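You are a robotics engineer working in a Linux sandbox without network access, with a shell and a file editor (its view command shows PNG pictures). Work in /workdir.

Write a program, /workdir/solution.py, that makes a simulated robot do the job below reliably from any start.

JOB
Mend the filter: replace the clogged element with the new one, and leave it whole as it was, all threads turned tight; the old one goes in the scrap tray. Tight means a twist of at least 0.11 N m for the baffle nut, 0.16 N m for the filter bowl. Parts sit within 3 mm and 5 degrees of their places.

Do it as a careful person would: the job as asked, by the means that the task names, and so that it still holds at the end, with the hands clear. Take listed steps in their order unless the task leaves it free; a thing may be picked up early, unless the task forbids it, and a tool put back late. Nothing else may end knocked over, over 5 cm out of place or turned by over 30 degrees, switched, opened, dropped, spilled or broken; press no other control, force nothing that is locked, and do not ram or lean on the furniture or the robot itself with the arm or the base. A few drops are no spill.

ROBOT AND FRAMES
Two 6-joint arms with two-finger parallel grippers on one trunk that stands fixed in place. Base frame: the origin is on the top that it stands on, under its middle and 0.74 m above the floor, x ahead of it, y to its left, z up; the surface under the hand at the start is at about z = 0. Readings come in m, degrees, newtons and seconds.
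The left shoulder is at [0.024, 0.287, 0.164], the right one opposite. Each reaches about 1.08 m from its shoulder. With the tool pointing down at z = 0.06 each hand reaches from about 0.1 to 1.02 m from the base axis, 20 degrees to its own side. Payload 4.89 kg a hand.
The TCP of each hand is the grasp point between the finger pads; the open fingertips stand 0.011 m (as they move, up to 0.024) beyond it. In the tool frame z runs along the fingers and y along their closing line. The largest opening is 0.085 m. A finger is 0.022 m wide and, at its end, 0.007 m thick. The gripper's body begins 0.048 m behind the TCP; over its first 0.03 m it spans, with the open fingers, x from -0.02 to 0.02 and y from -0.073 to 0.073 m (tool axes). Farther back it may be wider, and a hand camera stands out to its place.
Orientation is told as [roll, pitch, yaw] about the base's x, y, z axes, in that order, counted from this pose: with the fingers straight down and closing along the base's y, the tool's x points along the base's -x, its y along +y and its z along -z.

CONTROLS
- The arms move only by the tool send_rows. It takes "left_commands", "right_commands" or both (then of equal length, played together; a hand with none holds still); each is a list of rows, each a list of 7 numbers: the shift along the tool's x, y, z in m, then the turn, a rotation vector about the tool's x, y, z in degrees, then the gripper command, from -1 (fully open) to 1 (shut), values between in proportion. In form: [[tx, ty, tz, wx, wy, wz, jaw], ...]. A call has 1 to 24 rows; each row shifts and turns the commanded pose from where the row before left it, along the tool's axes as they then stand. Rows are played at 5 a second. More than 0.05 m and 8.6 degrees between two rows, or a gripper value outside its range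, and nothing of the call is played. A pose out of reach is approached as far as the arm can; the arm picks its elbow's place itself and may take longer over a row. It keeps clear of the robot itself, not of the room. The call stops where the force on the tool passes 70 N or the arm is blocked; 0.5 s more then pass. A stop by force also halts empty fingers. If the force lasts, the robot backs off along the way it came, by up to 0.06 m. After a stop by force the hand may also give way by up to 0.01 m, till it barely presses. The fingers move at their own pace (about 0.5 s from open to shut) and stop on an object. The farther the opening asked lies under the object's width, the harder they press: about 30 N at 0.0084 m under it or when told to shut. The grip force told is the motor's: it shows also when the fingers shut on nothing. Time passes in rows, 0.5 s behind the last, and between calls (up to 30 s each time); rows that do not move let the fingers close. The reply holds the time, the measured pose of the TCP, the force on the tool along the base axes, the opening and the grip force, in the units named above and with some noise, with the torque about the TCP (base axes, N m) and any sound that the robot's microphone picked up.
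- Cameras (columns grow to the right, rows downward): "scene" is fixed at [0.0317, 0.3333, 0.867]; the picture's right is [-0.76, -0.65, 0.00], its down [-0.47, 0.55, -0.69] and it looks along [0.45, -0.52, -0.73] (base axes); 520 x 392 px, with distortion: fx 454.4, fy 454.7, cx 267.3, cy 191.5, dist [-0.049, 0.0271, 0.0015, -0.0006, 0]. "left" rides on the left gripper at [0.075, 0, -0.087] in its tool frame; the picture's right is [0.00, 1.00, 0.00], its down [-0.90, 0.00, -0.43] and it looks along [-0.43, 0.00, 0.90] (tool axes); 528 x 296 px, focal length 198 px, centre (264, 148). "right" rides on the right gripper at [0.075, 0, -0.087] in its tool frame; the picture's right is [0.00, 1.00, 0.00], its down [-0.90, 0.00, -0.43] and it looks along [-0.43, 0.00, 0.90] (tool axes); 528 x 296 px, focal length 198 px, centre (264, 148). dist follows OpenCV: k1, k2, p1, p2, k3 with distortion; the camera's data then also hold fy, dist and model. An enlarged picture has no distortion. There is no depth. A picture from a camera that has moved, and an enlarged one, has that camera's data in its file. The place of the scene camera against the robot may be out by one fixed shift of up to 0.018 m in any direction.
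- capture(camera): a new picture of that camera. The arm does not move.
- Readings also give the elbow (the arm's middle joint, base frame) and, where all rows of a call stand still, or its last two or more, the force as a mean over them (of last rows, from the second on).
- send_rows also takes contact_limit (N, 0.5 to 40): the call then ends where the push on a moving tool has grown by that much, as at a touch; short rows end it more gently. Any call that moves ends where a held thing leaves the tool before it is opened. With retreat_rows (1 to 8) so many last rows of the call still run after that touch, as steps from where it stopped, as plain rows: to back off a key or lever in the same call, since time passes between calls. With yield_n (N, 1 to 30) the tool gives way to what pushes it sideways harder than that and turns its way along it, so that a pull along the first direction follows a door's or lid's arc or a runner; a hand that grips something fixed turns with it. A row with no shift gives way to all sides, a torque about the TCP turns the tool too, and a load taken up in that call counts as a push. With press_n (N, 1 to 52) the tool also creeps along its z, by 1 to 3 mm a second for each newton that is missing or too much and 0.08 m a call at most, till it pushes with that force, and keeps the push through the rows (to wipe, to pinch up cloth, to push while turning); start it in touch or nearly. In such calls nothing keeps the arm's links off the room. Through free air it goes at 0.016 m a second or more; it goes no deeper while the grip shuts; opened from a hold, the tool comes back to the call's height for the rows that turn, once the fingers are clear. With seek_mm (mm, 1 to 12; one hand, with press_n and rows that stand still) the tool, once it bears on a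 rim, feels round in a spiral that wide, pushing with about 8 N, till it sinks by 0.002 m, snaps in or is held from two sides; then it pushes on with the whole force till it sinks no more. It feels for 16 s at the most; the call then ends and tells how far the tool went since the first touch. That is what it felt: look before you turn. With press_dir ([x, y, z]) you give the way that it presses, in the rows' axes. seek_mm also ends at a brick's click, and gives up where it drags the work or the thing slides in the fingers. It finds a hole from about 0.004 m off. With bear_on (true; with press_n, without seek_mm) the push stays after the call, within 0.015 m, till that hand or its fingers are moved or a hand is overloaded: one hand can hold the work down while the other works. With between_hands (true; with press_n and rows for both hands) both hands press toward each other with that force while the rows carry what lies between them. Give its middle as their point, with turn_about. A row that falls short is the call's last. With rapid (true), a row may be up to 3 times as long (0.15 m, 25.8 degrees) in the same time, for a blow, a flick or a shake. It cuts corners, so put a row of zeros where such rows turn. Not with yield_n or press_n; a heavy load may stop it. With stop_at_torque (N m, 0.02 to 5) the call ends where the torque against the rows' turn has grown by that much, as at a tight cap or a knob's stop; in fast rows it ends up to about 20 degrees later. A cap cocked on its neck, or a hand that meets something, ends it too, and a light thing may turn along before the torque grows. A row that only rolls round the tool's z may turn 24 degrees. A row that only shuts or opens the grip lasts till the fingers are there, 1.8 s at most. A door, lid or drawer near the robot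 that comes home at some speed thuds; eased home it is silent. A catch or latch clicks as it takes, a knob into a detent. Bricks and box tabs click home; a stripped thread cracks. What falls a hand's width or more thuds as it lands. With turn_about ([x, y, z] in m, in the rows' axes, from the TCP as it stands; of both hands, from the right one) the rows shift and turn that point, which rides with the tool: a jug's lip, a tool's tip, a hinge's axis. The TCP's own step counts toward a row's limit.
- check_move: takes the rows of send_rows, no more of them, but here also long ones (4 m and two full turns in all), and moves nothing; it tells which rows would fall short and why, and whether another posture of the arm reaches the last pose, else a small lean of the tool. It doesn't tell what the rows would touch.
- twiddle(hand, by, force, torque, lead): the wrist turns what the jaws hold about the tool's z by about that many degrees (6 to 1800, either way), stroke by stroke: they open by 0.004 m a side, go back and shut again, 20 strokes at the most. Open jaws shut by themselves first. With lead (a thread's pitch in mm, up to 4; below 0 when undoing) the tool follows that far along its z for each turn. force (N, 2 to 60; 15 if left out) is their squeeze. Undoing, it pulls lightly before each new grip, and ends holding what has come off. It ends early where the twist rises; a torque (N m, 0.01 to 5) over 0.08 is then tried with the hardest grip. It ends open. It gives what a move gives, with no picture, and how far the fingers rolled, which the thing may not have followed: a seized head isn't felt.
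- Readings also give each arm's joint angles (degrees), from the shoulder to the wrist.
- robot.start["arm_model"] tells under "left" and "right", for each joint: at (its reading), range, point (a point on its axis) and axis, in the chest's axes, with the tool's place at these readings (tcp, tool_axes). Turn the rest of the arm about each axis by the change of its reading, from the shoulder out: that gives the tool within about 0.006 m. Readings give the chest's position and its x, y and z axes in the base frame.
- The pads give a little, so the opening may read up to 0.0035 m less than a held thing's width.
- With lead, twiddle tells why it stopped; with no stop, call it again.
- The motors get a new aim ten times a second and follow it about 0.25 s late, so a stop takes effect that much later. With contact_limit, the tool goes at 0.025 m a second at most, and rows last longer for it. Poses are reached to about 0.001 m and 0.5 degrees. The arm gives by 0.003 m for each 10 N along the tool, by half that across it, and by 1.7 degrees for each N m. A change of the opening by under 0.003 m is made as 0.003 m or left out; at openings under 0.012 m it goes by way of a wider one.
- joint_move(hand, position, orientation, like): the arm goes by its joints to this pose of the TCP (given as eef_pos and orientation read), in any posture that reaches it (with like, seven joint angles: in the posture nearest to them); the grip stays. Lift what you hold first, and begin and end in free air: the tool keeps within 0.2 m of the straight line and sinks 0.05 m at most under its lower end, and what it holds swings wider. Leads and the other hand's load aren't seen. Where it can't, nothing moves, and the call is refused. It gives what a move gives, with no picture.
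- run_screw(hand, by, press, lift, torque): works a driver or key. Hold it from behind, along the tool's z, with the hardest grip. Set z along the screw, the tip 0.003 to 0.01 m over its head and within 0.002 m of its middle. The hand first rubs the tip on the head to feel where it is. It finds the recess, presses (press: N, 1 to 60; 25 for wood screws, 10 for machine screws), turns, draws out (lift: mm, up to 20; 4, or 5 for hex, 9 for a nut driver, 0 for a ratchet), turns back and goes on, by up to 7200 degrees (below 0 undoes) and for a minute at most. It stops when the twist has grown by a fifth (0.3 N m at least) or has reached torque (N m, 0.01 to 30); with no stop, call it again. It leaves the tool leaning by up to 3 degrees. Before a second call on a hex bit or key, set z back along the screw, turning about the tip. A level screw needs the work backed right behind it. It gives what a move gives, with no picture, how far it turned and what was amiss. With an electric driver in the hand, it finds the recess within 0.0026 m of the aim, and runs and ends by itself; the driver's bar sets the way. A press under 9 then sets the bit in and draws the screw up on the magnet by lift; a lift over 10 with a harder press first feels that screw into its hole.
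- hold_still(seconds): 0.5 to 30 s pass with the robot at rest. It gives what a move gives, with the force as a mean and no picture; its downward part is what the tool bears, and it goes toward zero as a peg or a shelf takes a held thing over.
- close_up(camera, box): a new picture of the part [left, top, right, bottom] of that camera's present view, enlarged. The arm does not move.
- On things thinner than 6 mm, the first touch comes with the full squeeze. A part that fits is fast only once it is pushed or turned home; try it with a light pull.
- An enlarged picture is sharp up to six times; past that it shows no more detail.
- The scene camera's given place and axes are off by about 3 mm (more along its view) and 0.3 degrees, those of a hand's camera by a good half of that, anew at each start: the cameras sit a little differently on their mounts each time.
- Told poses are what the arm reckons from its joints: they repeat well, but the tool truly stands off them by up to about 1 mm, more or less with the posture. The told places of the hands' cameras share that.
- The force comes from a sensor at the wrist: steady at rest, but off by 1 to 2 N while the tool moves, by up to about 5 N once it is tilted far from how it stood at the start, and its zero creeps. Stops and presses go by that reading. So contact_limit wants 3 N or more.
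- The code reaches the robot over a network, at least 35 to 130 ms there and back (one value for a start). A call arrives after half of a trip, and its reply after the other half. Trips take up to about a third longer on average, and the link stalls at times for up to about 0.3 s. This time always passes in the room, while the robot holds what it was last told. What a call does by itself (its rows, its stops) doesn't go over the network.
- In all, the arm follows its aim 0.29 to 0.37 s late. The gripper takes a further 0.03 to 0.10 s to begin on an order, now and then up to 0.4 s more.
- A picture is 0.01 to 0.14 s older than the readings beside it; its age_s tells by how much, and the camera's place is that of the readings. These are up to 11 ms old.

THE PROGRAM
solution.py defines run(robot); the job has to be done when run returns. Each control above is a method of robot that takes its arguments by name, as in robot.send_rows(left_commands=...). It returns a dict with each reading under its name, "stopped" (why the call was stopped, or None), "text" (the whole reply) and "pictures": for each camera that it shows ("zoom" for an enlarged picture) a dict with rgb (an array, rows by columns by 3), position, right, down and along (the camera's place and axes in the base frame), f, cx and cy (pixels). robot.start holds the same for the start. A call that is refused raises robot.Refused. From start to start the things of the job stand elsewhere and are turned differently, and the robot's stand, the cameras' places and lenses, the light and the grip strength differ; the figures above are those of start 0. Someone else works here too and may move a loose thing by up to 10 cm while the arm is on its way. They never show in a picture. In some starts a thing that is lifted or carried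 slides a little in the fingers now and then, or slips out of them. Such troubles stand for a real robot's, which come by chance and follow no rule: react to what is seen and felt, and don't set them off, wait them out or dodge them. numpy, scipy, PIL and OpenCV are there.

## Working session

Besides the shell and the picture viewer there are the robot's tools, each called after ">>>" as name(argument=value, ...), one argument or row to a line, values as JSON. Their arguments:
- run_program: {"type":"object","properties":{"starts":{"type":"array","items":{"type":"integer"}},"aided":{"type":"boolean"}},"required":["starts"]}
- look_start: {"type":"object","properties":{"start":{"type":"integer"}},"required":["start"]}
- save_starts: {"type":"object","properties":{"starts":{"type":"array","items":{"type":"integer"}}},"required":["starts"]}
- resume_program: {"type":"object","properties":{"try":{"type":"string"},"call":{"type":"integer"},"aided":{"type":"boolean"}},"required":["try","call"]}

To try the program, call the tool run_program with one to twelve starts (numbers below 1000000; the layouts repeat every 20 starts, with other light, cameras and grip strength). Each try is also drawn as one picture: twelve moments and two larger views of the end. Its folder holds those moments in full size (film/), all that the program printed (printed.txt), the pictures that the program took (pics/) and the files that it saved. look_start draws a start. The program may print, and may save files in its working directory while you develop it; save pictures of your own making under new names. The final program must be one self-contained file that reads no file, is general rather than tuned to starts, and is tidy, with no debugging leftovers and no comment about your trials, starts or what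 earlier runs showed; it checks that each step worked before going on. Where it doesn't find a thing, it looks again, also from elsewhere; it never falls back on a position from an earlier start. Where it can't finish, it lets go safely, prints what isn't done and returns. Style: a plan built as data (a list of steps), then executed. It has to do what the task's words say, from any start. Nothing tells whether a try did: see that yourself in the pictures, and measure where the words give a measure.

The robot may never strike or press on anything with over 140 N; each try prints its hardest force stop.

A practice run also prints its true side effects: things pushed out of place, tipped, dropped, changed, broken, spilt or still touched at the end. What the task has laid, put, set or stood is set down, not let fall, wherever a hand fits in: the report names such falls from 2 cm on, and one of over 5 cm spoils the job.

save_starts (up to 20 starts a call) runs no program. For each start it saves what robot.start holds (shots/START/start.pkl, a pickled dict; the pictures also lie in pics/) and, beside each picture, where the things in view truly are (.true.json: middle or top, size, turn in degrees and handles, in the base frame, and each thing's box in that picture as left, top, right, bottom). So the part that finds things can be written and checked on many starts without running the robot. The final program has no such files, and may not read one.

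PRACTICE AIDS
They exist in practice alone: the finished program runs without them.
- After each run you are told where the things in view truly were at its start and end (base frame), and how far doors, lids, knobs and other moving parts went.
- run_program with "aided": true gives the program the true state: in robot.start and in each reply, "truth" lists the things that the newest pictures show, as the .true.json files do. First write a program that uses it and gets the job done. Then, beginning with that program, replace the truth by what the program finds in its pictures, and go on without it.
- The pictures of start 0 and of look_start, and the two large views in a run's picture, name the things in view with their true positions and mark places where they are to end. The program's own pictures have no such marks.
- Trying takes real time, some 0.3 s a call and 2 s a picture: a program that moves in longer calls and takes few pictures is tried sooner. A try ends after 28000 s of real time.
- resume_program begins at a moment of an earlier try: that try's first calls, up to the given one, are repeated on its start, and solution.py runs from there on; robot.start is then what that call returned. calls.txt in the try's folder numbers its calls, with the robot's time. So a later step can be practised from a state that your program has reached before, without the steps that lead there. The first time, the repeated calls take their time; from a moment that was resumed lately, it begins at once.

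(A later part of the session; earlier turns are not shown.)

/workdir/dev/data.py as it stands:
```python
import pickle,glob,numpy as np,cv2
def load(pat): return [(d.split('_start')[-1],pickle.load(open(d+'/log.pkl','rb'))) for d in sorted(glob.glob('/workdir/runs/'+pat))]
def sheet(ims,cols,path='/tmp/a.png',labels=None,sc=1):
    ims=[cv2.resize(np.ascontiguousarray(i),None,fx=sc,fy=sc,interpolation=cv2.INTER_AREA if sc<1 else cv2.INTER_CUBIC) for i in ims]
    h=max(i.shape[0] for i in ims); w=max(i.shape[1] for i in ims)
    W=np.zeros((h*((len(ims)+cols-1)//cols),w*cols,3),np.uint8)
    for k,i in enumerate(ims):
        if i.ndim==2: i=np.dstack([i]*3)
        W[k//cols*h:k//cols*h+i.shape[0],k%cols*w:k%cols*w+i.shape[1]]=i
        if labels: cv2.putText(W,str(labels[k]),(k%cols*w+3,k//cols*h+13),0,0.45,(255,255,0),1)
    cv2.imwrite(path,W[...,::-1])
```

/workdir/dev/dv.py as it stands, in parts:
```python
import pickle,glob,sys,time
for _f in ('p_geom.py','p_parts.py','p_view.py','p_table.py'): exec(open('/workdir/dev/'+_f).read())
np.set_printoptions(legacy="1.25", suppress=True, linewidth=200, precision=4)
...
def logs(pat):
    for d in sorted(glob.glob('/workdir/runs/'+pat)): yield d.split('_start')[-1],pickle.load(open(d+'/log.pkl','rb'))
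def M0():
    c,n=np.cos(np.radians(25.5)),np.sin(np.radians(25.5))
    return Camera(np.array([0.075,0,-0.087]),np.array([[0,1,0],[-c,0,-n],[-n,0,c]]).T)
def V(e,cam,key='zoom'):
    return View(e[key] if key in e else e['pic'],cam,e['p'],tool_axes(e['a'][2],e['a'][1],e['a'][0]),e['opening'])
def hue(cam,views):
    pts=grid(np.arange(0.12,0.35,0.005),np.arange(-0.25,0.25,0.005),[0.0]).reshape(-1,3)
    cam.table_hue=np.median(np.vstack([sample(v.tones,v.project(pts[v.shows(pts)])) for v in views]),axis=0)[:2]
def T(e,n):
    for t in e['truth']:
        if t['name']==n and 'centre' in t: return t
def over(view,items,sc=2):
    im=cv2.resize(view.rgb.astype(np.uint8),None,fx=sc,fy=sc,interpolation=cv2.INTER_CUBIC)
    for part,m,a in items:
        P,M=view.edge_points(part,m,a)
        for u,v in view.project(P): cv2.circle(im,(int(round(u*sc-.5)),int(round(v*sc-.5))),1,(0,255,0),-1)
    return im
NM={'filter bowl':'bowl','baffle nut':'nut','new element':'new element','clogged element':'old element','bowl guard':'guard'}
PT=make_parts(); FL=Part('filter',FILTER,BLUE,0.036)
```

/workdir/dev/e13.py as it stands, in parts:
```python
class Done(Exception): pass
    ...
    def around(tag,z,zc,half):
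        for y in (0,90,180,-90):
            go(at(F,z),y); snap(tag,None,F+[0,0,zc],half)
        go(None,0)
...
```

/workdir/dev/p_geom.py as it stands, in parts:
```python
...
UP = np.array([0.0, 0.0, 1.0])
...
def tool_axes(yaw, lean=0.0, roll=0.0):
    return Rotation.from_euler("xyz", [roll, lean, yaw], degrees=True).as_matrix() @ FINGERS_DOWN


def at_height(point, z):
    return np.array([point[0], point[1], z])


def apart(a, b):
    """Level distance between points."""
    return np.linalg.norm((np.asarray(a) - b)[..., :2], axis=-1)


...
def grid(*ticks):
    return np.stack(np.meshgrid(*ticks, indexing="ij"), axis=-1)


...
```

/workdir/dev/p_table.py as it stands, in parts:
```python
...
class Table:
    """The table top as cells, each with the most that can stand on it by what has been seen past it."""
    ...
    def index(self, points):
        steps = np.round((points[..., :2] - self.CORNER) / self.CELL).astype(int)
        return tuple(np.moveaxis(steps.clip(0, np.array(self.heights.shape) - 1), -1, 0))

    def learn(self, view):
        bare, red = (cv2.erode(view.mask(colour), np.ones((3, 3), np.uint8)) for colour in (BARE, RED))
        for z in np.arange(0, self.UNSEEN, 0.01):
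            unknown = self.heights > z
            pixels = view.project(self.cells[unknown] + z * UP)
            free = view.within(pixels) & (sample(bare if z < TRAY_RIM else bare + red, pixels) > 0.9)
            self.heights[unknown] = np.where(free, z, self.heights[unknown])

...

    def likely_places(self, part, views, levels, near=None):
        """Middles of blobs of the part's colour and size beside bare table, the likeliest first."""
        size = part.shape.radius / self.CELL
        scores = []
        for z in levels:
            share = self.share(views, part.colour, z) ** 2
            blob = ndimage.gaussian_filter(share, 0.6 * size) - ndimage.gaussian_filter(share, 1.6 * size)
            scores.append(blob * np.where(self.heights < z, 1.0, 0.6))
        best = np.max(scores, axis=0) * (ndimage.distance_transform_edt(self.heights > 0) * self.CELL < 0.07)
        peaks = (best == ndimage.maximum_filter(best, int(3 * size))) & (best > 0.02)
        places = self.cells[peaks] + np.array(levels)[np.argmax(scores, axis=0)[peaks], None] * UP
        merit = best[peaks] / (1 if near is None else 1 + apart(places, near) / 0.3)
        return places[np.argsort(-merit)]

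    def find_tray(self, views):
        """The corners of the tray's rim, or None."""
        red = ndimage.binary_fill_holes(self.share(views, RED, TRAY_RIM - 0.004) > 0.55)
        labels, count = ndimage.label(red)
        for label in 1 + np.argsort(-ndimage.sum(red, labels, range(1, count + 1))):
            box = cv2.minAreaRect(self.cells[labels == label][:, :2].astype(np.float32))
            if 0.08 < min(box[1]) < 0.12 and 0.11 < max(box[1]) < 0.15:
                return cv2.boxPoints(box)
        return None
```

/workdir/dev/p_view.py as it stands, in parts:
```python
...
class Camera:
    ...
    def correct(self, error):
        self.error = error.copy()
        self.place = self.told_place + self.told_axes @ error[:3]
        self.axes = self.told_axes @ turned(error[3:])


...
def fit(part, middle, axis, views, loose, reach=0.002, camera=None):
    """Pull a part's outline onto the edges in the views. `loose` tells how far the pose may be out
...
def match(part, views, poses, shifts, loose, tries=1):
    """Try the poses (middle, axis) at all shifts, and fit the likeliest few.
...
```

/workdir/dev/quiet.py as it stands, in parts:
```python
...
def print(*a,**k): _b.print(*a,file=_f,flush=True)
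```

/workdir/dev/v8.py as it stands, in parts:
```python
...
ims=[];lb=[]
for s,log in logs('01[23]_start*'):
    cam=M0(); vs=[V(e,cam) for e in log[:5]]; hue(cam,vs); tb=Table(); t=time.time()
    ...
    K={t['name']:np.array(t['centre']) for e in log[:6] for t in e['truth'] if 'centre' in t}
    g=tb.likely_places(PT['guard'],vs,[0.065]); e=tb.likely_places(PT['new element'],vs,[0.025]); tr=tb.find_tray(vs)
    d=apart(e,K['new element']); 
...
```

View /tmp/b.png

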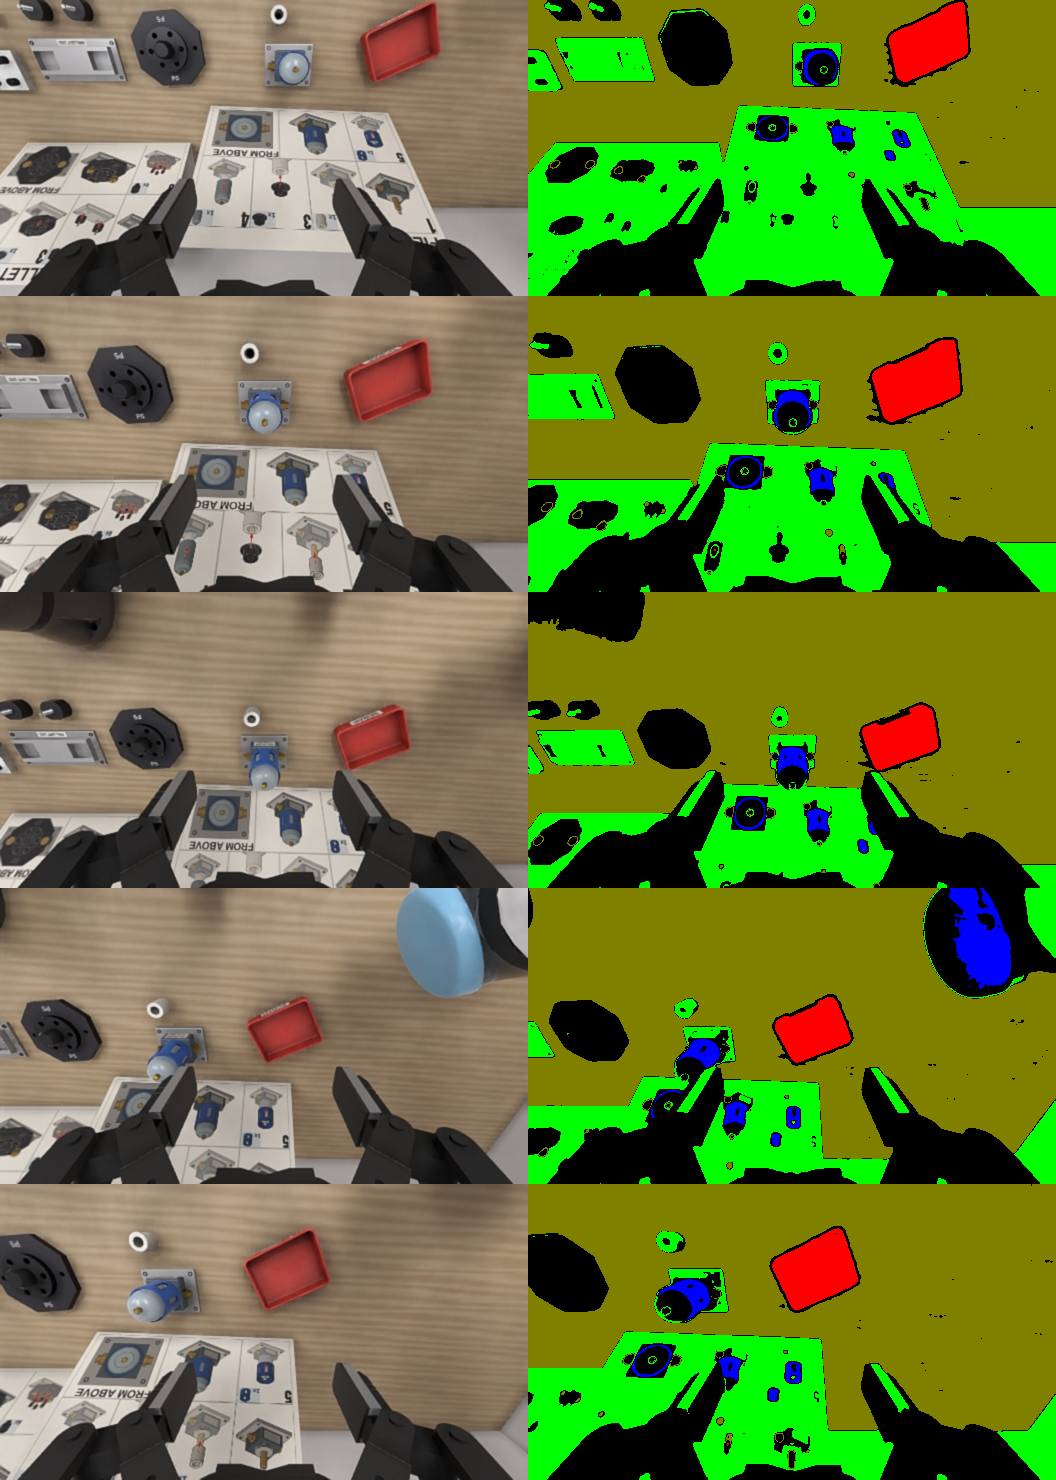

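```bash
cd /workdir/dev && python - <<'E'
s=open('p_table.py').read()
a=s.index('    def likely_places'); b=s.index('    def find_tray')
s=s[:a]+'''    def around(self, values, inner, outer):
        """For each cell, the mean of the values in a ring about it."""
        ticks = np.arange(-20, 21) * self.CELL
        distance = np.hypot(ticks[:, None], ticks)
        ring = (distance >= inner) & (distance <= outer)
        return cv2.filter2D(values.astype(np.float32), -1, ring / ring.sum())

    def likely_places(self, part, views, levels):
        """Middles of blobs of the part's colour and size, the likeliest first.
        Those count most that have bare table about them, and where there was none before."""
        radius, reach = part.shape.radius, np.hypot(part.shape.radius, part.shape.height / 2)
        scores = []
        for z in levels:
            share = self.share(views, part.colour, z) ** 2
            blob = self.around(share, 0, radius) * (1 - self.around(share, reach, reach + 0.015)) ** 2
            scores.append(blob * (0.3 + self.around(self.heights < z, 0, radius)))
        best = np.max(scores, axis=0) * self.around(self.heights < 0.04, 0.02, 0.07) ** 2
        best = ndimage.gaussian_filter(best, 0.7)
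        peaks = (best == ndimage.maximum_filter(best, int(3 * reach / self.CELL))) & (best > 0.004)
        places = self.cells[peaks] + np.array(levels)[np.argmax(scores, axis=0)[peaks], None] * UP
        self.dbg=np.sort(best[peaks])[::-1]
        return places[np.argsort(-best[peaks])]

'''+s[b:]
open('p_table.py','w').write(s)
s=open('v8.py').read()
s=s.replace("len(g),","tb_g[:2].round(3),").replace("len(e),","tb.dbg[:3].round(3),").replace("; e=tb.likely","; tb_g=tb.dbg; e=tb.likely").replace("'01[23]_start*'","'01[2346]_start*'")
open('v8.py','w').write(s)
E
time python v8.py
```

```text
20 guard 467 [0.143 0.038] elem rank 1 13 [0.225 0.161 0.113] tray [-0. -3.] axis [-223.  410.] 0.0 0.0 [0. 0. 0. 0. 0. 0.] 0.3 0.7
21 guard 483 [0.101 0.045] elem rank 0 11 [0.202 0.151 0.139] tray [-0.5 -0.5] axis [-188.  445.] 0.0 0.0 [0. 0. 0. 0. 0. 0.] 0.3 0.7
22 guard 382 [0.142 0.046] elem rank 1 10 [0.2   0.191 0.165] tray [-4.3 -4.1] axis [-208.  320.] 0.0 0.0 [0. 0. 0. 0. 0. 0.] 0.3 0.7
23 guard 348 [0.147 0.054] elem rank 1 9 [0.233 0.192 0.174] tray [-3.3463 -5.4289] axis [-158.  310.] 0.0 0.0 [0. 0. 0. 0. 0. 0.] 0.3 0.7
24 guard 437 [0.127 0.038] elem rank 2 8 [0.208 0.202 0.181] tray [-0. -3.] axis [-103.  425.] 0.0 0.0 [0. 0. 0. 0. 0. 0.] 0.3 0.7
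25 guard 425 [0.14  0.038] elem rank 2 11 [0.209 0.182 0.166] tray [ 1.3621 -1.1552] axis [-218.  365.] 0.0 0.0 [0. 0. 0. 0. 0. 0.] 0.3 0.7
26 guard 340 [0.156 0.051] elem rank 1 6 [0.339 0.274 0.196] tray [-0.75 -1.25] axis [-213.  265.] 0.0 0.0 [0. 0. 0. 0. 0. 0.] 0.3 0.7
27 guard 398 [0.157 0.036] elem rank 0 12 [0.278 0.259 0.245] tray [-0.5 -2. ] axis [-158.  365.] 0.0 0.0 [0. 0. 0. 0. 0. 0.] 0.3 0.7
28 guard 402 [0.151 0.035] elem rank 2 10 [0.245 0.168 0.16 ] tray [-1.6792  1.8774] axis [-168.  365.] 0.0 0.0 [0. 0. 0. 0. 0. 0.] 0.3 0.7
29 guard 433 [0.112 0.043] elem rank 2 9 [0.191 0.178 0.173] tray [-0.25 -0.75] axis [-198.  385.] 0.0 0.0 [0. 0. 0. 0. 0. 0.] 0.3 0.7
30 guard 397 [0.155 0.037] elem rank 3 8 [0.388 0.192 0.188] tray [1.5769 1.8846] axis [-168.  360.] 0.0 0.0 [0. 0. 0. 0. 0. 0.] 0.3 0.7
31 guard 41 [0.049 0.047] elem rank 0 7 [0.244 0.193 0.191] tray [-1.5923 -2.8385] axis [-22.48 -23.78] 0.03 0.08 [-0.1 -0.4 -0.5  0.1 -0.6 -0.3] 0.3 0.8
32 guard 402 [0.054 0.051] elem rank 0 13 [0.268 0.229 0.203] tray [-0.5385 -3.6923] axis [-188.  355.] 0.0 0.0 [0. 0. 0. 0. 0. 0.] 0.3 0.6
33 guard 412 [0.104 0.036] elem rank 1 13 [0.457 0.184 0.152] tray [ 0.25 -3.25] axis [-148.  385.] 0.0 0.0 [0. 0. 0. 0. 0. 0.] 0.3 0.6
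34 guard 353 [0.158 0.041] elem rank 0 10 [0.284 0.283 0.221] tray [ 0.5366 -0.3293] axis [-168.  310.] 0.0 0.0 [0. 0. 0. 0. 0. 0.] 0.3 0.7
35 guard 38 [0.054 0.044] elem rank 2 18 [0.173 0.159 0.136] tray [1.8683 1.0326] axis [-30.92  15.05] 0.02 0.08 [-0.3 -0.4  0.1 -0.  -0.2 -0. ] 0.3 0.8
36 guard 443 [0.153 0.029] elem rank 1 11 [0.231 0.221 0.187] tray [ 2. -1.] axis [-168.  410.] 0.0 0.0 [0. 0. 0. 0. 0. 0.] 0.3 0.7
37 guard 434 [0.13  0.039] elem rank 1 12 [0.355 0.172 0.142] tray None axis [-108.  420.] 0.0 0.0 [0. 0. 0. 0. 0. 0.] 0.3 0.7
38 guard 395 [0.156 0.043] elem rank 0 11 [0.269 0.249 0.155] tray [-1.4214  0.638 ] axis [-163.  360.] 0.0 0.0 [0. 0. 0. 0. 0. 0.] 0.3 0.7
39 guard 400 [0.146 0.058] elem rank 0 10 [0.264 0.226 0.188] tray [-0.6156 -1.9314] axis [-153.  370.] 0.0 0.0 [0. 0. 0. 0. 0. 0.] 0.3 0.7
40 guard 471 [0.138 0.037] elem rank 2 13 [0.21  0.165 0.162] tray [-2.5 -5.5] axis [-223.  415.] 0.0 0.0 [0. 0. 0. 0. 0. 0.] 0.3 0.7
41 guard 471 [0.135 0.042] elem rank 0 11 [0.243 0.195 0.137] tray [-1.9816 -1.2266] axis [-223.  415.] 0.0 0.0 [0. 0. 0. 0. 0. 0.] 0.3 0.7
42 guard 376 [0.148 0.048] elem rank 1 10 [0.199 0.192 0.168] tray [-2.2 -1.9] axis [-198.  320.] 0.0 0.0 [0. 0. 0. 0. 0. 0.] 0.3 0.7
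43 guard 355 [0.126 0.052] elem rank 1 11 [0.24  0.205 0.201] tray [-4.1147 -3.2844] axis [-153.  320.] 0.0 0.0 [0. 0. 0. 0. 0. 0.] 0.3 0.6
44 guard 406 [0.132 0.037] elem rank 0 9 [0.196 0.195 0.19 ] tray [-0. -3.] axis [-143.  380.] 0.0 0.0 [0. 0. 0. 0. 0. 0.] 0.3 0.7
45 guard 427 [0.126 0.041] elem rank 2 11 [0.21  0.171 0.153] tray [-3. -1.] axis [-213.  370.] 0.0 0.0 [0. 0. 0. 0. 0. 0.] 0.3 0.6
46 guard 339 [0.149 0.054] elem rank 1 8 [0.361 0.286 0.189] tray [-0.25 -2.25] axis [-218.  260.] 0.0 0.0 [0. 0. 0. 0. 0. 0.] 0.3 0.6
47 guard 423 [0.079 0.037] elem rank 0 9 [0.296 0.251 0.149] tray [-0.5  0.5] axis [-138.  400.] 0.0 0.0 [0. 0. 0. 0. 0. 0.] 0.3 0.6
48 guard 442 [0.126 0.124] elem rank 3 10 [0.221 0.177 0.17 ] tray [1.42 0.56] axis [-103.  430.] 0.0 0.0 [0. 0. 0. 0. 0. 0.] 0.3 0.7
49 guard 414 [0.183 0.039] elem rank 3 9 [0.201 0.183 0.179] tray [ 0.5 -3.5] axis [-213.  355.] 0.0 0.0 [0. 0. 0. 0. 0. 0.] 0.3 0.7
50 guard 393 [0.177 0.038] elem rank 3 12 [0.343 0.2   0.176] tray [ 0.4231 -3.8846] axis [-168.  355.] 0.0 0.0 [0. 0. 0. 0. 0. 0.] 0.3 0.7
51 guard 377 [0.151 0.051] elem rank 0 8 [0.27  0.214 0.193] tray [ 2.3923 -4.5616] axis [-208.  315.] 0.0 0.0 [0. 0. 0. 0. 0. 0.] 0.3 0.6
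52 guard 382 [0.14  0.049] elem rank 0 5 [0.257 0.236 0.209] tray [-0.923  -3.1154] axis [-183.  335.] 0.0 0.0 [0. 0. 0. 0. 0. 0.] 0.3 0.6
53 guard 403 [0.145 0.037] elem rank 1 8 [0.411 0.197 0.195] tray [ 1.8009 -1.3575] axis [-148.  375.] 0.0 0.0 [0. 0. 0. 0. 0. 0.] 0.3 0.7
real	0m32.345s
user	0m31.012s
sys	0m1.308s
```

```bash
cd /workdir/dev && python - <<'E'
s=open('p_table.py').read()
a=s.index('    def likely_places'); b=s.index('    def find_tray')
s=s[:a]+'''    def likely_places(self, part, views, levels):
        """Middles of blobs of the part's colour and size, the likeliest first.
        Those count most that have bare table about them, and that are new."""
        radius, reach = part.shape.radius, np.hypot(part.shape.radius, part.shape.height / 2)
        shares = [self.share(views, part.colour, z) ** 2 * (self.heights < self.UNSEEN) for z in levels]
        blobs = [ndimage.gaussian_filter(share, 0.7 * radius / self.CELL) for share in shares]
        best = np.max(blobs, axis=0)
        peaks = (best == ndimage.maximum_filter(best, int(2.5 * radius / self.CELL))) & (best > 0.03)
        places = self.cells[peaks] + np.array(levels)[np.argmax(blobs, axis=0)[peaks], None] * UP
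        alone = 1 - self.around(self.share(views, part.colour, levels[0]), reach + 0.005, reach + 0.02)
        low = self.around(self.heights < TRAY_RIM + 0.01, reach + 0.005, reach + 0.04)
        new = self.around(self.heights < levels[0], 0, radius)
        self.dbg=np.sort((best * (alone * low) ** 2 * (0.5 + new))[peaks])[::-1]
        return places[np.argsort(-(best * (alone * low) ** 2 * (0.5 + new))[peaks])]

'''+s[b:]
open('p_table.py','w').write(s)
E
time python v8.py
```

```text
20 guard 478 [0.074 0.072] elem rank 1 10 [0.148 0.127 0.07 ] tray [-0. -3.] axis [-208.  430.] 0.0 0.0 [0. 0. 0. 0. 0. 0.] 0.3 0.9
21 guard 19 [0.08  0.064] elem rank 0 0 [0.195 0.067 0.058] tray [-0.5 -0.5] axis [-2.93 -0.89] 0.07 0.3 [ 0.1  1.   0.4 -0.4  0.1  0. ] 0.3 1.0
22 guard 392 [0.081 0.074] elem rank 1 2 [0.161 0.136 0.123] tray [-4.3 -4.1] axis [-203.  335.] 0.0 0.0 [0. 0. 0. 0. 0. 0.] 0.3 0.8
23 guard 21 [0.093 0.074] elem rank 0 4 [0.185 0.072 0.069] tray [-3.3463 -5.4289] axis [-5.17  0.18] 0.07 0.18 [-0.6 -0.6  0.5  0.2 -0.9 -0.3] 0.3 1.0
24 guard 420 [0.073 0.065] elem rank 0 3 [0.18  0.113 0.105] tray [-0. -3.] axis [-143.  395.] 0.0 0.0 [0. 0. 0. 0. 0. 0.] 0.3 0.8
25 guard 431 [0.081 0.07 ] elem rank 0 1 [0.157 0.155 0.118] tray [ 1.3621 -1.1552] axis [-213.  375.] 0.0 0.0 [0. 0. 0. 0. 0. 0.] 0.3 0.8
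26 guard 21 [0.092 0.076] elem rank 0 1 [0.283 0.079 0.066] tray [-0.75 -1.25] axis [-5.39  0.01] 0.07 0.16 [-0.1 -1.2 -0.2  0.4 -0.5 -0.2] 0.3 1.0
27 guard 410 [0.079 0.064] elem rank 0 5 [0.287 0.23  0.204] tray [-0.5 -2. ] axis [-153.  380.] 0.0 0.0 [0. 0. 0. 0. 0. 0.] 0.3 0.9
28 guard 413 [0.074 0.055] elem rank 0 5 [0.145 0.139 0.087] tray [-1.6792  1.8774] axis [-163.  380.] 0.0 0.0 [0. 0. 0. 0. 0. 0.] 0.3 0.9
29 guard 18 [0.079 0.067] elem rank 0 1 [0.166 0.132 0.113] tray [-0.25 -0.75] axis [-4.79  0.53] 0.06 0.14 [ 0.5 -0.4  0.2  0.1  0.8  0.3] 0.3 1.1
30 guard 412 [0.071 0.059] elem rank 3 4 [0.263 0.164 0.138] tray [1.5769 1.8846] axis [-158.  380.] 0.0 0.0 [0. 0. 0. 0. 0. 0.] 0.3 0.9
31 guard 19 [0.087 0.025] elem rank 0 2 [0.246 0.185 0.122] tray [-1.5923 -2.8385] axis [-5.31  1.28] 0.06 0.14 [-0.3 -0.6  0.4  0.5 -0.4 -0.2] 0.3 1.0
32 guard 19 [0.088 0.03 ] elem rank 0 2 [0.274 0.17  0.117] tray [-0.5385 -3.6923] axis [-4.93  1.31] 0.06 0.16 [ 0.1 -0.5  0.9  0.3  0.8  0.3] 0.3 1.0
33 guard 419 [0.065 0.062] elem rank 0 3 [0.173 0.09  0.082] tray [ 0.25 -3.25] axis [-153.  390.] 0.0 0.0 [0. 0. 0. 0. 0. 0.] 0.3 0.8
34 guard 366 [0.083 0.07 ] elem rank 0 0 [0.288 0.185 0.11 ] tray [ 0.5366 -0.3293] axis [-168.  325.] 0.0 0.0 [0. 0. 0. 0. 0. 0.] 0.3 0.9
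35 guard 21 [0.097 0.011] elem rank 0 5 [0.124 0.113 0.1  ] tray [1.8683 1.0326] axis [-5.32  0.21] 0.06 0.15 [ 0.1 -0.6  4.3 -0.9  0.  -0. ] 0.3 1.1
36 guard 458 [0.078 0.054] elem rank 0 0 [0.239 0.162 0.14 ] tray [ 2. -1.] axis [-158.  430.] 0.0 0.0 [0. 0. 0. 0. 0. 0.] 0.3 0.9
37 guard 447 [0.077 0.061] elem rank 1 4 [0.372 0.205 0.071] tray None axis [-103.  435.] 0.0 0.0 [0. 0. 0. 0. 0. 0.] 0.3 0.9
38 guard 428 [0.088 0.072] elem rank 0 6 [0.311 0.22  0.097] tray [-1.4214  0.638 ] axis [-123.  410.] 0.0 0.0 [0. 0. 0. 0. 0. 0.] 0.3 0.8
39 guard 19 [0.1   0.076] elem rank 0 3 [0.277 0.198 0.119] tray [-0.6156 -1.9314] axis [-4.24 -1.47] 0.06 0.16 [ 0.1  0.1 -0.  -0.6  0.6  0.3] 0.3 1.0
40 guard 478 [0.077 0.076] elem rank 0 7 [0.121 0.114 0.067] tray [-2.5 -5.5] axis [-218.  425.] 0.0 0.0 [0. 0. 0. 0. 0. 0.] 0.3 0.8
41 guard 24 [0.077 0.072] elem rank 0 5 [0.253 0.093 0.075] tray [-1.9816 -1.2266] axis [-9.64 -3.84] 0.03 0.14 [ 0.  -0.1  0.3  0.   0.4  0.2] 0.3 1.0
42 guard 19 [0.08  0.079] elem rank 1 2 [0.176 0.149 0.118] tray [-2.2 -1.9] axis [-3.26 -1.01] 0.06 0.26 [-0.2 -1.4 -0.8  0.6 -0.5 -0.2] 0.3 1.0
43 guard 21 [0.093 0.06 ] elem rank 0 4 [0.18  0.117 0.08 ] tray [-4.1147 -3.2844] axis [-5.52  0.  ] 0.08 0.19 [ 0.5 -1.2  0.3  0.5 -0.6 -0.4] 0.3 1.0
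44 guard 417 [0.078 0.065] elem rank 0 4 [0.218 0.115 0.087] tray [-0. -3.] axis [-148.  390.] 0.0 0.0 [0. 0. 0. 0. 0. 0.] 0.3 0.8
45 guard 438 [0.073 0.072] elem rank 0 8 [0.167 0.166 0.088] tray [-3. -1.] axis [-218.  380.] 0.0 0.0 [0. 0. 0. 0. 0. 0.] 0.3 0.8
46 guard 21 [0.092 0.079] elem rank 0 3 [0.292 0.078 0.075] tray [-0.25 -2.25] axis [-6.33  0.68] 0.06 0.16 [-0.3 -1.1  0.3  0.1 -0.4 -0.2] 0.3 0.9
47 guard 18 [0.065 0.049] elem rank 0 5 [0.312 0.208 0.18 ] tray [-0.5  0.5] axis [-4.97  0.07] 0.05 0.16 [-0.6 -0.4  0.2  0.1 -0.8 -0.3] 0.3 1.0
48 guard 419 [0.071 0.052] elem rank 1 2 [0.188 0.15  0.115] tray [1.42 0.56] axis [-153.  390.] 0.0 0.0 [0. 0. 0. 0. 0. 0.] 0.3 0.8
49 guard 431 [0.081 0.071] elem rank 0 2 [0.149 0.142 0.125] tray [ 0.5 -3.5] axis [-193.  385.] 0.0 0.0 [0. 0. 0. 0. 0. 0.] 0.2 0.7
50 guard 410 [0.086 0.062] elem rank 2 1 [0.227 0.142 0.126] tray [ 0.4231 -3.8846] axis [-153.  380.] 0.0 0.0 [0. 0. 0. 0. 0. 0.] 0.3 0.7
51 guard 19 [0.093 0.077] elem rank 0 2 [0.288 0.18  0.137] tray [ 2.3923 -4.5616] axis [-4.83 -1.18] 0.06 0.16 [-0.3 -0.3  1.6 -0.2 -0.4 -0.1] 0.2 0.9
52 guard 19 [0.09  0.082] elem rank 0 1 [0.256 0.172 0.092] tray [-0.923  -3.1154] axis [-5.19 -1.65] 0.06 0.16 [ 0.1 -0.9  2.4  0.2 -0.4 -0.2] 0.2 0.9
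53 guard 414 [0.085 0.063] elem rank 0 3 [0.202 0.128 0.094] tray [ 1.8009 -1.3575] axis [-153.  385.] 0.0 0.0 [0. 0. 0. 0. 0. 0.] 0.2 0.7
real	0m38.279s
user	0m38.036s
sys	0m0.424s
```

```bash
cd /workdir/dev && sed -i 's/\*\* 2 \* (self.heights < self.UNSEEN) for z/** 2 * (self.heights < 0.2) for z/' p_table.py && cat > v8.py <<'E'
from dv import *
for s,log in logs('01[2346]_start*'):
    cam=M0(); vs=[V(e,cam) for e in log[:5]]; hue(cam,vs); tb=Table(); t=time.time()
    for v in vs: tb.learn(v)
    K={t['name']:np.array(t['centre']) for e in log[:6] for t in e['truth'] if 'centre' in t}
    g=tb.likely_places(PT['guard'],vs,[0.065]); tb_g=tb.dbg; e=tb.likely_places(PT['new element'],vs,[0.025]); tr=tb.find_tray(vs)
    d=apart(e,K['new element']); dg=apart(g,K['bowl guard'])
    sh=grid(np.arange(-.03,.031,.003),np.arange(-.03,.031,.003),[0]).reshape(-1,3)
    rg=[match(FL,vs,[(at_height(p,0.0805),UP)],sh,[.003,.003,0,0,0]) for p in g[:3]]
    re=[match(PT['new element'],vs,[(at_height(p,0.018),UP)],sh,[.003,.003,0,0,0]) for p in e[:4]]
    cv=[V(e_,cam) for e_ in log[5:9]]
    m,a,q=match(FL,cv,[(rg[dg.argmin()][0],UP)],grid(np.arange(-.012,.013,.002),np.arange(-.012,.013,.002),[0]).reshape(-1,3),[.003,.003,0,0,0])
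    m,a,q2=fit(FL,m,a,cv,[.003,.003,0,0,0],reach=.003,camera=cam)
    print(s,'g',dg.argmin(),tb_g[:2].round(3),np.round([r[2] for r in rg],2),round(apart(rg[dg.argmin()][0],K['bowl guard'])*1000,1),'e',d.argmin(),np.round([r[2] for r in re],2),round(apart(re[min(3,d.argmin())][0],K['new element'])*1000,1),'axis',((m-K['bowl guard'])[:2]*1000).round(2),round(q,2),round(q2,2),(cam.error*1000).round(1),round(time.time()-t,1))
E
time python v8.py
```

```text
20 g 1 [0.074 0.072] [0.13 0.54] 1.6 e 1 [0.33 0.56 0.41 0.25] 1.5 axis [ 0.05 -0.32] 0.24 0.73 [ 0.2 -0.7  1.3  1.8  0.4  0.2] 1.7
21 g 0 [0.08  0.064] [0.65 0.13 0.14] 1.1 e 0 [0.71 0.34 0.21 0.24] 1.4 axis [-0.44 -0.17] 0.23 0.79 [-0.4 -0.6 -0.6  1.8 -1.2 -0.5] 1.9
22 g 1 [0.081 0.074] [0.12 0.47 0.12] 2.8 e 1 [0.35 0.66 0.42 0.25] 2.2 axis [-0.5  -0.09] 0.17 0.78 [ 1.3  2.  -2.5  0.  -0.1 -0.3] 1.8
23 g 0 [0.093 0.074] [0.64 0.14 0.08] 1.7 e 0 [0.65 0.33 0.38 0.27] 0.8 axis [0.02 0.16] 0.25 0.67 [ 1.   0.8  0.   0.1 -0.1 -0.2] 1.9
24 g 1 [0.073 0.065] [0.1  0.57 0.11] 0.9 e 0 [0.63 0.36 0.27 0.32] 1.1 axis [-0.   -0.13] 0.28 0.77 [-0.4  0.5  0.4  1.1 -1.1 -0.5] 2.0
25 g 1 [0.081 0.07 ] [0.11 0.52 0.07] 1.3 e 0 [0.56 0.29 0.23 0.24] 1.3 axis [ 0.14 -0.26] 0.29 0.71 [-0.5 -0.4 -0.4  0.7  1.3  0.7] 1.8
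26 g 0 [0.092 0.076] [0.61 0.12 0.05] 0.7 e 0 [0.6  0.34 0.29 0.31] 2.1 axis [0.02 0.09] 0.25 0.78 [ 0.8  0.5  2.1 -0.1 -1.  -0.6] 1.8
27 g 1 [0.079 0.064] [0.16 0.61 0.14] 0.7 e 0 [0.7  0.26 0.19 0.42] 1.4 axis [-0.05 -0.25] 0.22 0.74 [-0.6  1.   0.6  1.1  0.5  0.4] 1.8
28 g 1 [0.074 0.055] [0.12 0.6  0.11] 2.6 e 0 [0.61 0.35 0.33 0.51] 3.2 axis [ 0.26 -0.12] 0.12 0.72 [-1.9  1.2  1.9  0.4 -0.2  0.3] 1.9
29 g 0 [0.079 0.067] [0.5  0.12 0.08] 0.8 e 0 [0.57 0.26 0.24 0.29] 0.6 axis [ 0.14 -0.17] 0.21 0.74 [-0.8 -0.3  2.6  0.3  0.7  0.5] 2.0
30 g 1 [0.071 0.059] [0.13 0.64 0.12] 2.7 e 3 [0.25 0.34 0.34 0.69] 2.2 axis [0.07 0.06] 0.09 0.72 [-2.5 -0.3  0.1  1.1 -1.  -0. ] 1.9
31 g 0 [0.087 0.025] [0.55 0.05 0.12] 0.2 e 0 [0.65 0.4  0.25 0.47] 0.4 axis [-0.28  0.37] 0.22 0.77 [ 1.   0.2  0.3  0.9 -1.5 -0.9] 1.9
32 g 0 [0.088 0.03 ] [0.59 0.06 0.11] 0.7 e 0 [0.72 0.4  0.3  0.4 ] 1.4 axis [0.24 0.17] 0.22 0.78 [-0.8  1.1 -0.5  1.3  0.7  0.5] 1.8
33 g 1 [0.065 0.062] [0.13 0.61 0.07] 1.6 e 0 [0.66 0.35 0.33 0.36] 2.5 axis [-0.12  0.26] 0.21 0.71 [ 0.9 -0.8  1.  -0.1  0.6  0.2] 1.9
34 g 1 [0.083 0.07 ] [0.13 0.55 0.12] 1.6 e 0 [0.63 0.37 0.29 0.38] 2.5 axis [0.22 0.27] 0.17 0.72 [ 1.1 -0.1  2.   0.2  0.3 -0. ] 1.9
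35 g 0 [0.097 0.011] [0.54 0.09] 0.5 e 0 [0.55 0.24 0.34 0.31] 1.2 axis [-0.3   0.14] 0.37 0.76 [ 0.4 -0.2 -1.7  1.  -1.3 -0.7] 1.6
36 g 1 [0.078 0.054] [0.13 0.54 0.11] 0.9 e 0 [0.6  0.34 0.28 0.27] 0.3 axis [0.08 0.08] 0.18 0.75 [ 0.8 -1.2  0.7  0.4 -1.7 -1. ] 1.8
37 g 1 [0.077 0.061] [0.13 0.62 0.14] 1.9 e 1 [0.27 0.71 0.28 0.38] 2.5 axis [0.4  0.28] 0.28 0.75 [-0.3 -0.5 -1.6  1.1 -0.4 -0.1] 1.9
38 g 1 [0.088 0.072] [0.13 0.54 0.12] 0.8 e 0 [0.65 0.34 0.31 0.26] 1.3 axis [-0.55  0.28] 0.4 0.72 [-0.1  0.5 -0.9  1.7 -0.8 -0.4] 1.9
39 g 0 [0.1   0.076] [0.59 0.13 0.11] 1.0 e 0 [0.61 0.41 0.44 0.26] 0.9 axis [-0.2  -0.03] 0.3 0.75 [-0.1 -0.5  0.9  2.2  0.9  0.5] 1.8
40 g 1 [0.077 0.076] [0.14 0.61] 4.4 e 0 [0.62 0.37 0.36 0.36] 4.3 axis [-3.08  1.06] 0.13 0.3 [ 0.6  0.2  1.4  0.   0.2 -0. ] 1.7
41 g 0 [0.077 0.072] [0.53 0.14] 2.3 e 0 [0.58 0.34 0.32 0.24] 2.2 axis [0.15 0.02] 0.18 0.71 [ 0.8  1.3  2.   0.  -0.1 -0.2] 1.7
42 g 0 [0.08  0.079] [0.53 0.11 0.09] 1.9 e 1 [0.37 0.61 0.4  0.31] 1.4 axis [ 0.49 -0.27] 0.18 0.73 [ 0.7  1.6  0.1 -0.1 -0.7 -0.5] 1.8
43 g 0 [0.093 0.06 ] [0.54 0.14 0.09] 2.7 e 0 [0.57 0.2  0.39 0.41] 1.4 axis [-0.05 -0.13] 0.23 0.75 [ 0.6  0.8  5.  -0.4  0.1 -0. ] 1.8
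44 g 1 [0.078 0.065] [0.14 0.6  0.12] 1.1 e 0 [0.66 0.44 0.3  0.3 ] 1.6 axis [ 0.31 -0.09] 0.28 0.77 [-0.3  0.7  0.5 -0.4 -0.3 -0.1] 1.8
45 g 1 [0.073 0.072] [0.14 0.57 0.12] 1.9 e 0 [0.63 0.38 0.34 0.36] 2.0 axis [-0.13 -0.34] 0.17 0.72 [ 0.1  1.3  2.1  0.1 -0.9 -0.5] 1.8
46 g 0 [0.092 0.079] [0.63 0.12 0.04] 0.9 e 0 [0.61 0.31 0.27 0.35] 0.8 axis [-0.08 -0.09] 0.31 0.67 [ 0.5 -0.   1.1  0.9  0.2  0.1] 1.8
47 g 0 [0.065 0.049] [0.57 0.12 0.13] 1.0 e 0 [0.71 0.18 0.17 0.32] 2.0 axis [0.03 0.27] 0.22 0.77 [ 0.9 -0.1  2.6  0.2 -0.3 -0.3] 1.8
48 g 1 [0.071 0.052] [0.12 0.55 0.1 ] 1.7 e 1 [0.44 0.62 0.34 0.25] 2.1 axis [0.24 0.13] 0.19 0.76 [-0.9 -0.  -1.8  1.1 -1.4 -0.5] 1.8
49 g 1 [0.081 0.071] [0.11 0.52 0.07] 2.0 e 0 [0.56 0.34 0.28 0.25] 1.9 axis [ 0.6 -0.4] 0.35 0.73 [0.2 0.1 1.4 1.2 1.  0.4] 1.6
50 g 1 [0.086 0.062] [0.12 0.61 0.11] 1.7 e 2 [0.4  0.33 0.66 0.3 ] 2.3 axis [-0.38  0.12] 0.15 0.71 [ 1.6  0.5 -1.6  1.6 -0.6 -0.7] 1.6
51 g 0 [0.093 0.077] [0.56 0.13 0.1 ] 0.8 e 0 [0.6  0.36 0.46 0.41] 0.2 axis [-0.18 -0.4 ] 0.38 0.75 [ 0.2 -0.3 -0.3  1.1 -0.4 -0.2] 1.6
52 g 0 [0.09  0.082] [0.59 0.12 0.08] 0.1 e 0 [0.68 0.41 0.26 0.39] 1.0 axis [0.03 0.14] 0.42 0.77 [-0.3  0.2  0.1  0.7  0.1  0.1] 1.7
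53 g 1 [0.085 0.063] [0.12 0.5  0.06] 2.1 e 0 [0.64 0.36 0.41 0.31] 1.8 axis [-0.02 -0.36] 0.12 0.76 [-1.6 -0.3 -3.3  1.9 -0.6  0. ] 1.7
real	1m2.224s
user	1m1.995s
sys	0m0.420s
```

```bash
cd /workdir/dev && cat > v10.py <<'E'
from dv import *
for s,log in logs('014_start*'):
    print(s,[e['tag'] for e in log[:11]])
    for e in log[4:10]:
        R=tool_axes(e['a'][2],e['a'][1],e['a'][0]); pic=e['pic']
        print(e['tag'],e['p'],e['a'],((pic['position']-e['p'])@R*1000).round(1),(np.array(pic['along'])@R).round(4),pic['f'],e.get('zoom',{}).get('f'))
    cam=M0(); vs=[V(e,cam) for e in log[:5]]; hue(cam,vs)
    cv=[V(e_,cam) for e_ in log[5:9]]; K=np.array(T(log[5],'bowl guard')['centre'])
    for reach in (0.003,0.006):
        cam.correct(np.zeros(6))
        m,a,q2=fit(FL,at_height(K,0.0805),UP,cv,[.003,.003,0,0,0],reach=reach,camera=cam); print(reach,(m-K)*1000,q2,cam.error*1000)
    if s=='40': sheet([over(v,[(FL,m,a)],1) for v in cv],2)
E
python v10.py
```

```text
40 ['s0', 's1', 's2', 's3', 's4', 'Fall', 'Fall', 'Fall', 'Fall', 'over', 'near']
s4 [0.3303 0.0805 0.2996] [-0.1  0.2  0. ] [ 75.8   0.6 -86.9] [-0.432  -0.0011  0.9019] 197.6 None
Fall [ 0.3483 -0.1002  0.1601] [0.1 0.1 0. ] [ 75.6   0.9 -87. ] [-0.4315 -0.0027  0.9021] 197.6 449.8
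Fall [ 0.3484 -0.0999  0.1605] [ 0.1 -0.1 90.1] [ 74.3   0.5 -86.7] [-0.4276  0.0001  0.9039] 197.6 449.8
Fall [ 0.3486 -0.0997  0.1605] [  0.2  -0.1 180.3] [ 74.9  -0.6 -86.5] [-0.4314  0.0012  0.9023] 197.6 449.8
Fall [ 0.3483 -0.0994  0.1602] [ -0.1  -0.2 -90. ] [ 75.7  -0.5 -86.9] [-0.4326  0.0003  0.9016] 197.6 449.8
over [ 0.3476 -0.0998  0.1901] [ 0.  -0.2 -0.1] [ 75.3   1.1 -87. ] [-0.4304 -0.0024  0.9027] 197.6 585.0
0.003 [-0.5524 -0.039  15.5   ] 0.43540146280803527 [ 3.0297  1.0479 -0.0518  0.0081 -1.7039 -1.3782]
0.006 [-0.5956 -0.0578 15.5   ] 0.7425056703196343 [ 2.9823  1.2983  2.3144  0.3549  0.7927 -0.1509]
41 ['s0', 's1', 's2', 's3', 's4', 'Fall', 'Fall', 'Fall', 'Fall', 'over', 'near']
s4 [0.3308 0.0795 0.3004] [0.  0.2 0. ] [ 75.7   0.6 -86.9] [-0.4314 -0.0002  0.9022] 197.6 None
Fall [ 0.3484 -0.1001  0.1605] [0.2 0.  0. ] [ 75.5   0.6 -87. ] [-0.4301 -0.0013  0.9028] 197.6 449.8
Fall [ 0.3485 -0.1002  0.16  ] [ 0.1 -0.1 90. ] [ 74.6   0.5 -86.9] [-0.4298  0.0002  0.903 ] 197.6 449.8
Fall [ 0.3488 -0.1002  0.16  ] [  0.2  -0.1 179.9] [ 74.4  -0.3 -86.9] [-0.4305 -0.0009  0.9026] 197.6 450.0
Fall [ 0.3487 -0.1002  0.1601] [  0.   -0.1 -89.9] [ 75.7  -0.5 -86.7] [-0.4311 -0.0012  0.9024] 197.6 450.0
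over [ 0.3485 -0.1004  0.1903] [ 0.  -0.2  0. ] [ 75.7   0.5 -86.8] [-0.4298  0.0001  0.903 ] 197.6 582.9
0.003 [ 0.1494  0.0222 15.5   ] 0.713763880989992 [ 0.7645  1.3009  1.9712  0.0238 -0.0772 -0.1823]
0.006 [ 0.153   0.0232 15.5   ] 0.7122801854039844 [ 0.76    1.3009  1.9853  0.0143 -0.043  -0.1659]
```

View /tmp/a.png

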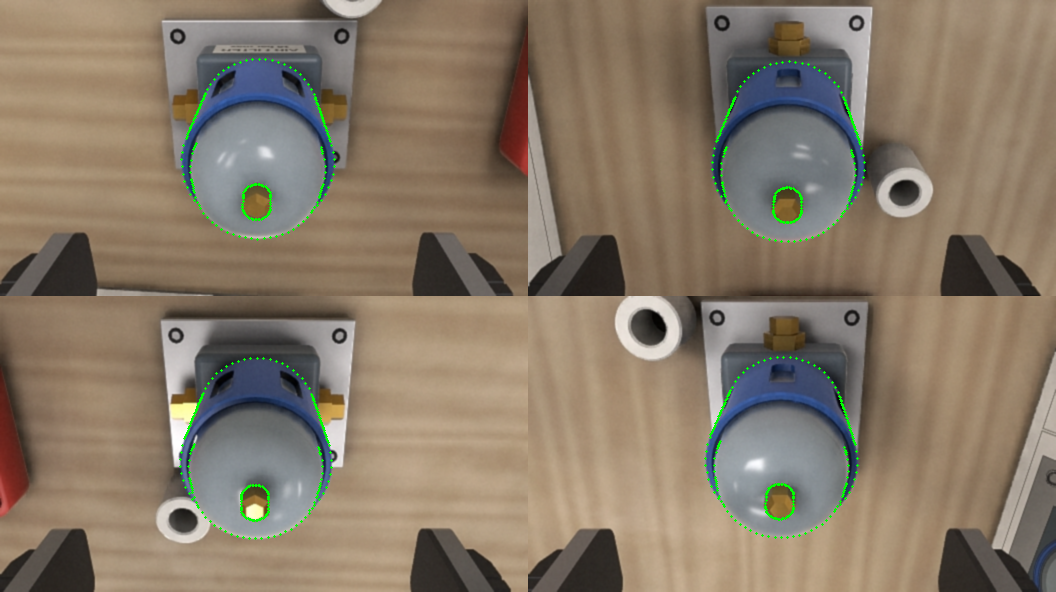

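```bash
cd /workdir/dev && cat >> dv.py <<'E'
def calib(log):
    cam=M0(); vs=[V(e,cam) for e in log[:5]]; hue(cam,vs)
    cv=[V(e_,cam) for e_ in log[5:9]]; K=np.array(T(log[5],'bowl guard')['centre'])
    m=at_height(K,0.0805)
    for reach in (0.006,0.002): m,a,q=fit(FL,m,UP,cv,[.003,.003,0,0,0],reach=reach,camera=cam)
    return cam,m
def ticks(r,s): return np.arange(-r,r+1e-9,s)
E
cat > v11.py <<'E'
from dv import *
import collections
R=collections.defaultdict(list)
for s,log in logs('01[46]_start*'):
    cam,F=calib(log)
    for i,e in enumerate(log):
        if not e['name'] or 'zoom' not in e or e['tag'] not in('near','left','over'): continue
        t=T(e,e['name']); p=PT[NM[e['name']]]
        if t is None or t['tilt']>3: continue
        c=np.array(t['centre']); v=V(e,cam)
        g=c+[0.003,-0.002,0]
        m,a,q=match(p,[v],[(g,UP)],grid(ticks(.008,.002),ticks(.008,.002),[0]).reshape(-1,3),[.003,.003,0,0,0])
        d=(m-c)*1000
        R[p.name,e['tag'],'F' if apart(c,F)<0.01 else 'tab'].append([*d[:2],q])
        if q<0.45 or np.hypot(*d[:2])>1.5: print(s,i,e['tag'],p.name,d.round(1),round(q,2),c)
        # the same place with the part absent
        m,a,q=match(p,[v],[(c+[0.0,0.028,0],UP)],grid(ticks(.008,.002),ticks(.008,.002),[0]).reshape(-1,3),[.003,.003,0,0,0])
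        R[p.name,e['tag'],'miss'].append([0,0,q])
for k in sorted(R):
    r=np.array(R[k]); print(k,len(r),'mean',r.mean(0).round(2),'sd',r.std(0).round(2),'qmin',r[:,2].min().round(2),'qmax',r[:,2].max().round(2))
E
time python v11.py
```

```text
41 75 near bowl [9.4 6.7 0. ] 0.09 [ 0.233 -0.258  0.045]
50 65 over nut [-1.6 -0.3 -0. ] 0.8 [0.311 0.18  0.008]
50 66 near nut [-1.6  0.4 -0. ] 0.65 [0.311 0.18  0.008]
50 74 over bowl [-0.6 -0.4 -0. ] 0.43 [ 0.171 -0.08   0.045]
('bowl', 'left', 'F') 12 mean [-0.13 -0.18  0.78] sd [0.34 0.27 0.03] qmin 0.71 qmax 0.82
('bowl', 'left', 'miss') 25 mean [0.   0.   0.05] sd [0.   0.   0.02] qmin 0.02 qmax 0.08
('bowl', 'left', 'tab') 13 mean [-0.02 -0.09  0.57] sd [0.44 0.32 0.06] qmin 0.47 qmax 0.66
('bowl', 'near', 'F') 15 mean [-0.2  -0.15  0.83] sd [0.29 0.21 0.03] qmin 0.76 qmax 0.88
('bowl', 'near', 'miss') 31 mean [0.   0.   0.07] sd [0.   0.   0.08] qmin 0.03 qmax 0.47
('bowl', 'near', 'tab') 16 mean [0.6  0.24 0.53] sd [2.32 1.72 0.13] qmin 0.09 qmax 0.67
('bowl', 'over', 'F') 15 mean [-0.14 -0.16  0.79] sd [0.3  0.25 0.04] qmin 0.71 qmax 0.86
('bowl', 'over', 'miss') 31 mean [0.   0.   0.06] sd [0.   0.   0.02] qmin 0.02 qmax 0.12
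('bowl', 'over', 'tab') 16 mean [ 0.1  -0.11  0.56] sd [0.51 0.46 0.07] qmin 0.43 qmax 0.67
('guard', 'left', 'F') 12 mean [0.01 0.04 0.64] sd [0.45 0.29 0.02] qmin 0.61 qmax 0.66
('guard', 'left', 'miss') 26 mean [0.   0.   0.03] sd [0.   0.   0.01] qmin 0.01 qmax 0.05
('guard', 'left', 'tab') 14 mean [0.05 0.03 0.85] sd [0.39 0.29 0.02] qmin 0.8 qmax 0.89
('guard', 'near', 'F') 14 mean [ 0.09 -0.1   0.55] sd [0.38 0.23 0.03] qmin 0.48 qmax 0.59
('guard', 'near', 'miss') 27 mean [0.   0.   0.05] sd [0.   0.   0.02] qmin 0.03 qmax 0.1
('guard', 'near', 'tab') 13 mean [0.09 0.05 0.88] sd [0.42 0.37 0.02] qmin 0.84 qmax 0.91
('guard', 'over', 'F') 14 mean [ 0.05 -0.18  0.62] sd [0.32 0.24 0.03] qmin 0.57 qmax 0.66
('guard', 'over', 'miss') 27 mean [0.   0.   0.03] sd [0.   0.   0.01] qmin 0.01 qmax 0.05
('guard', 'over', 'tab') 13 mean [ 0.21 -0.05  0.85] sd [0.37 0.34 0.02] qmin 0.81 qmax 0.88
('new element', 'left', 'F') 13 mean [-0.04  0.01  0.71] sd [0.43 0.29 0.02] qmin 0.68 qmax 0.74
('new element', 'left', 'miss') 13 mean [0.   0.   0.19] sd [0.   0.   0.03] qmin 0.16 qmax 0.26
('new element', 'near', 'miss') 14 mean [0.   0.   0.07] sd [0.   0.   0.04] qmin 0.02 qmax 0.14
('new element', 'near', 'tab') 14 mean [-0.07  0.04  0.73] sd [0.41 0.4  0.04] qmin 0.69 qmax 0.8
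('new element', 'over', 'miss') 14 mean [0.  0.  0.1] sd [0.   0.   0.08] qmin 0.01 qmax 0.26
('new element', 'over', 'tab') 14 mean [-0.07  0.04  0.65] sd [0.48 0.51 0.05] qmin 0.56 qmax 0.76
('nut', 'left', 'F') 13 mean [ 0.22 -0.2   0.67] sd [0.35 0.24 0.04] qmin 0.59 qmax 0.71
('nut', 'left', 'miss') 26 mean [0.   0.   0.11] sd [0.   0.   0.06] qmin 0.03 qmax 0.2
('nut', 'left', 'tab') 13 mean [-0.12 -0.04  0.74] sd [0.59 0.45 0.06] qmin 0.6 qmax 0.81
('nut', 'near', 'F') 13 mean [ 0.22 -0.1   0.71] sd [0.43 0.31 0.02] qmin 0.66 qmax 0.74
('nut', 'near', 'miss') 27 mean [0.   0.   0.07] sd [0.   0.   0.03] qmin 0.0 qmax 0.15
('nut', 'near', 'tab') 14 mean [-0.18 -0.11  0.7 ] sd [0.54 0.41 0.1 ] qmin 0.53 qmax 0.98
('nut', 'over', 'F') 13 mean [ 0.15 -0.18  0.68] sd [0.32 0.26 0.03] qmin 0.61 qmax 0.71
('nut', 'over', 'miss') 27 mean [0.   0.   0.12] sd [0.   0.   0.06] qmin 0.04 qmax 0.21
('nut', 'over', 'tab') 14 mean [-0.11  0.1   0.72] sd [0.61 0.44 0.08] qmin 0.54 qmax 0.83
('old element', 'left', 'miss') 13 mean [0.   0.   0.04] sd [0.   0.   0.01] qmin 0.01 qmax 0.06
('old element', 'left', 'tab') 13 mean [ 0.08 -0.06  0.55] sd [0.42 0.22 0.03] qmin 0.49 qmax 0.61
('old element', 'near', 'F') 13 mean [ 0.19 -0.14  0.8 ] sd [0.37 0.32 0.03] qmin 0.73 qmax 0.84
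('old element', 'near', 'miss') 13 mean [0.   0.   0.05] sd [0.   0.   0.01] qmin 0.04 qmax 0.07
('old element', 'over', 'F') 13 mean [ 0.14 -0.09  0.76] sd [0.33 0.28 0.04] qmin 0.67 qmax 0.8
('old element', 'over', 'miss') 13 mean [0.   0.   0.06] sd [0.   0.   0.01] qmin 0.05 qmax 0.08
real	0m20.742s
user	0m20.562s
sys	0m0.372s
```

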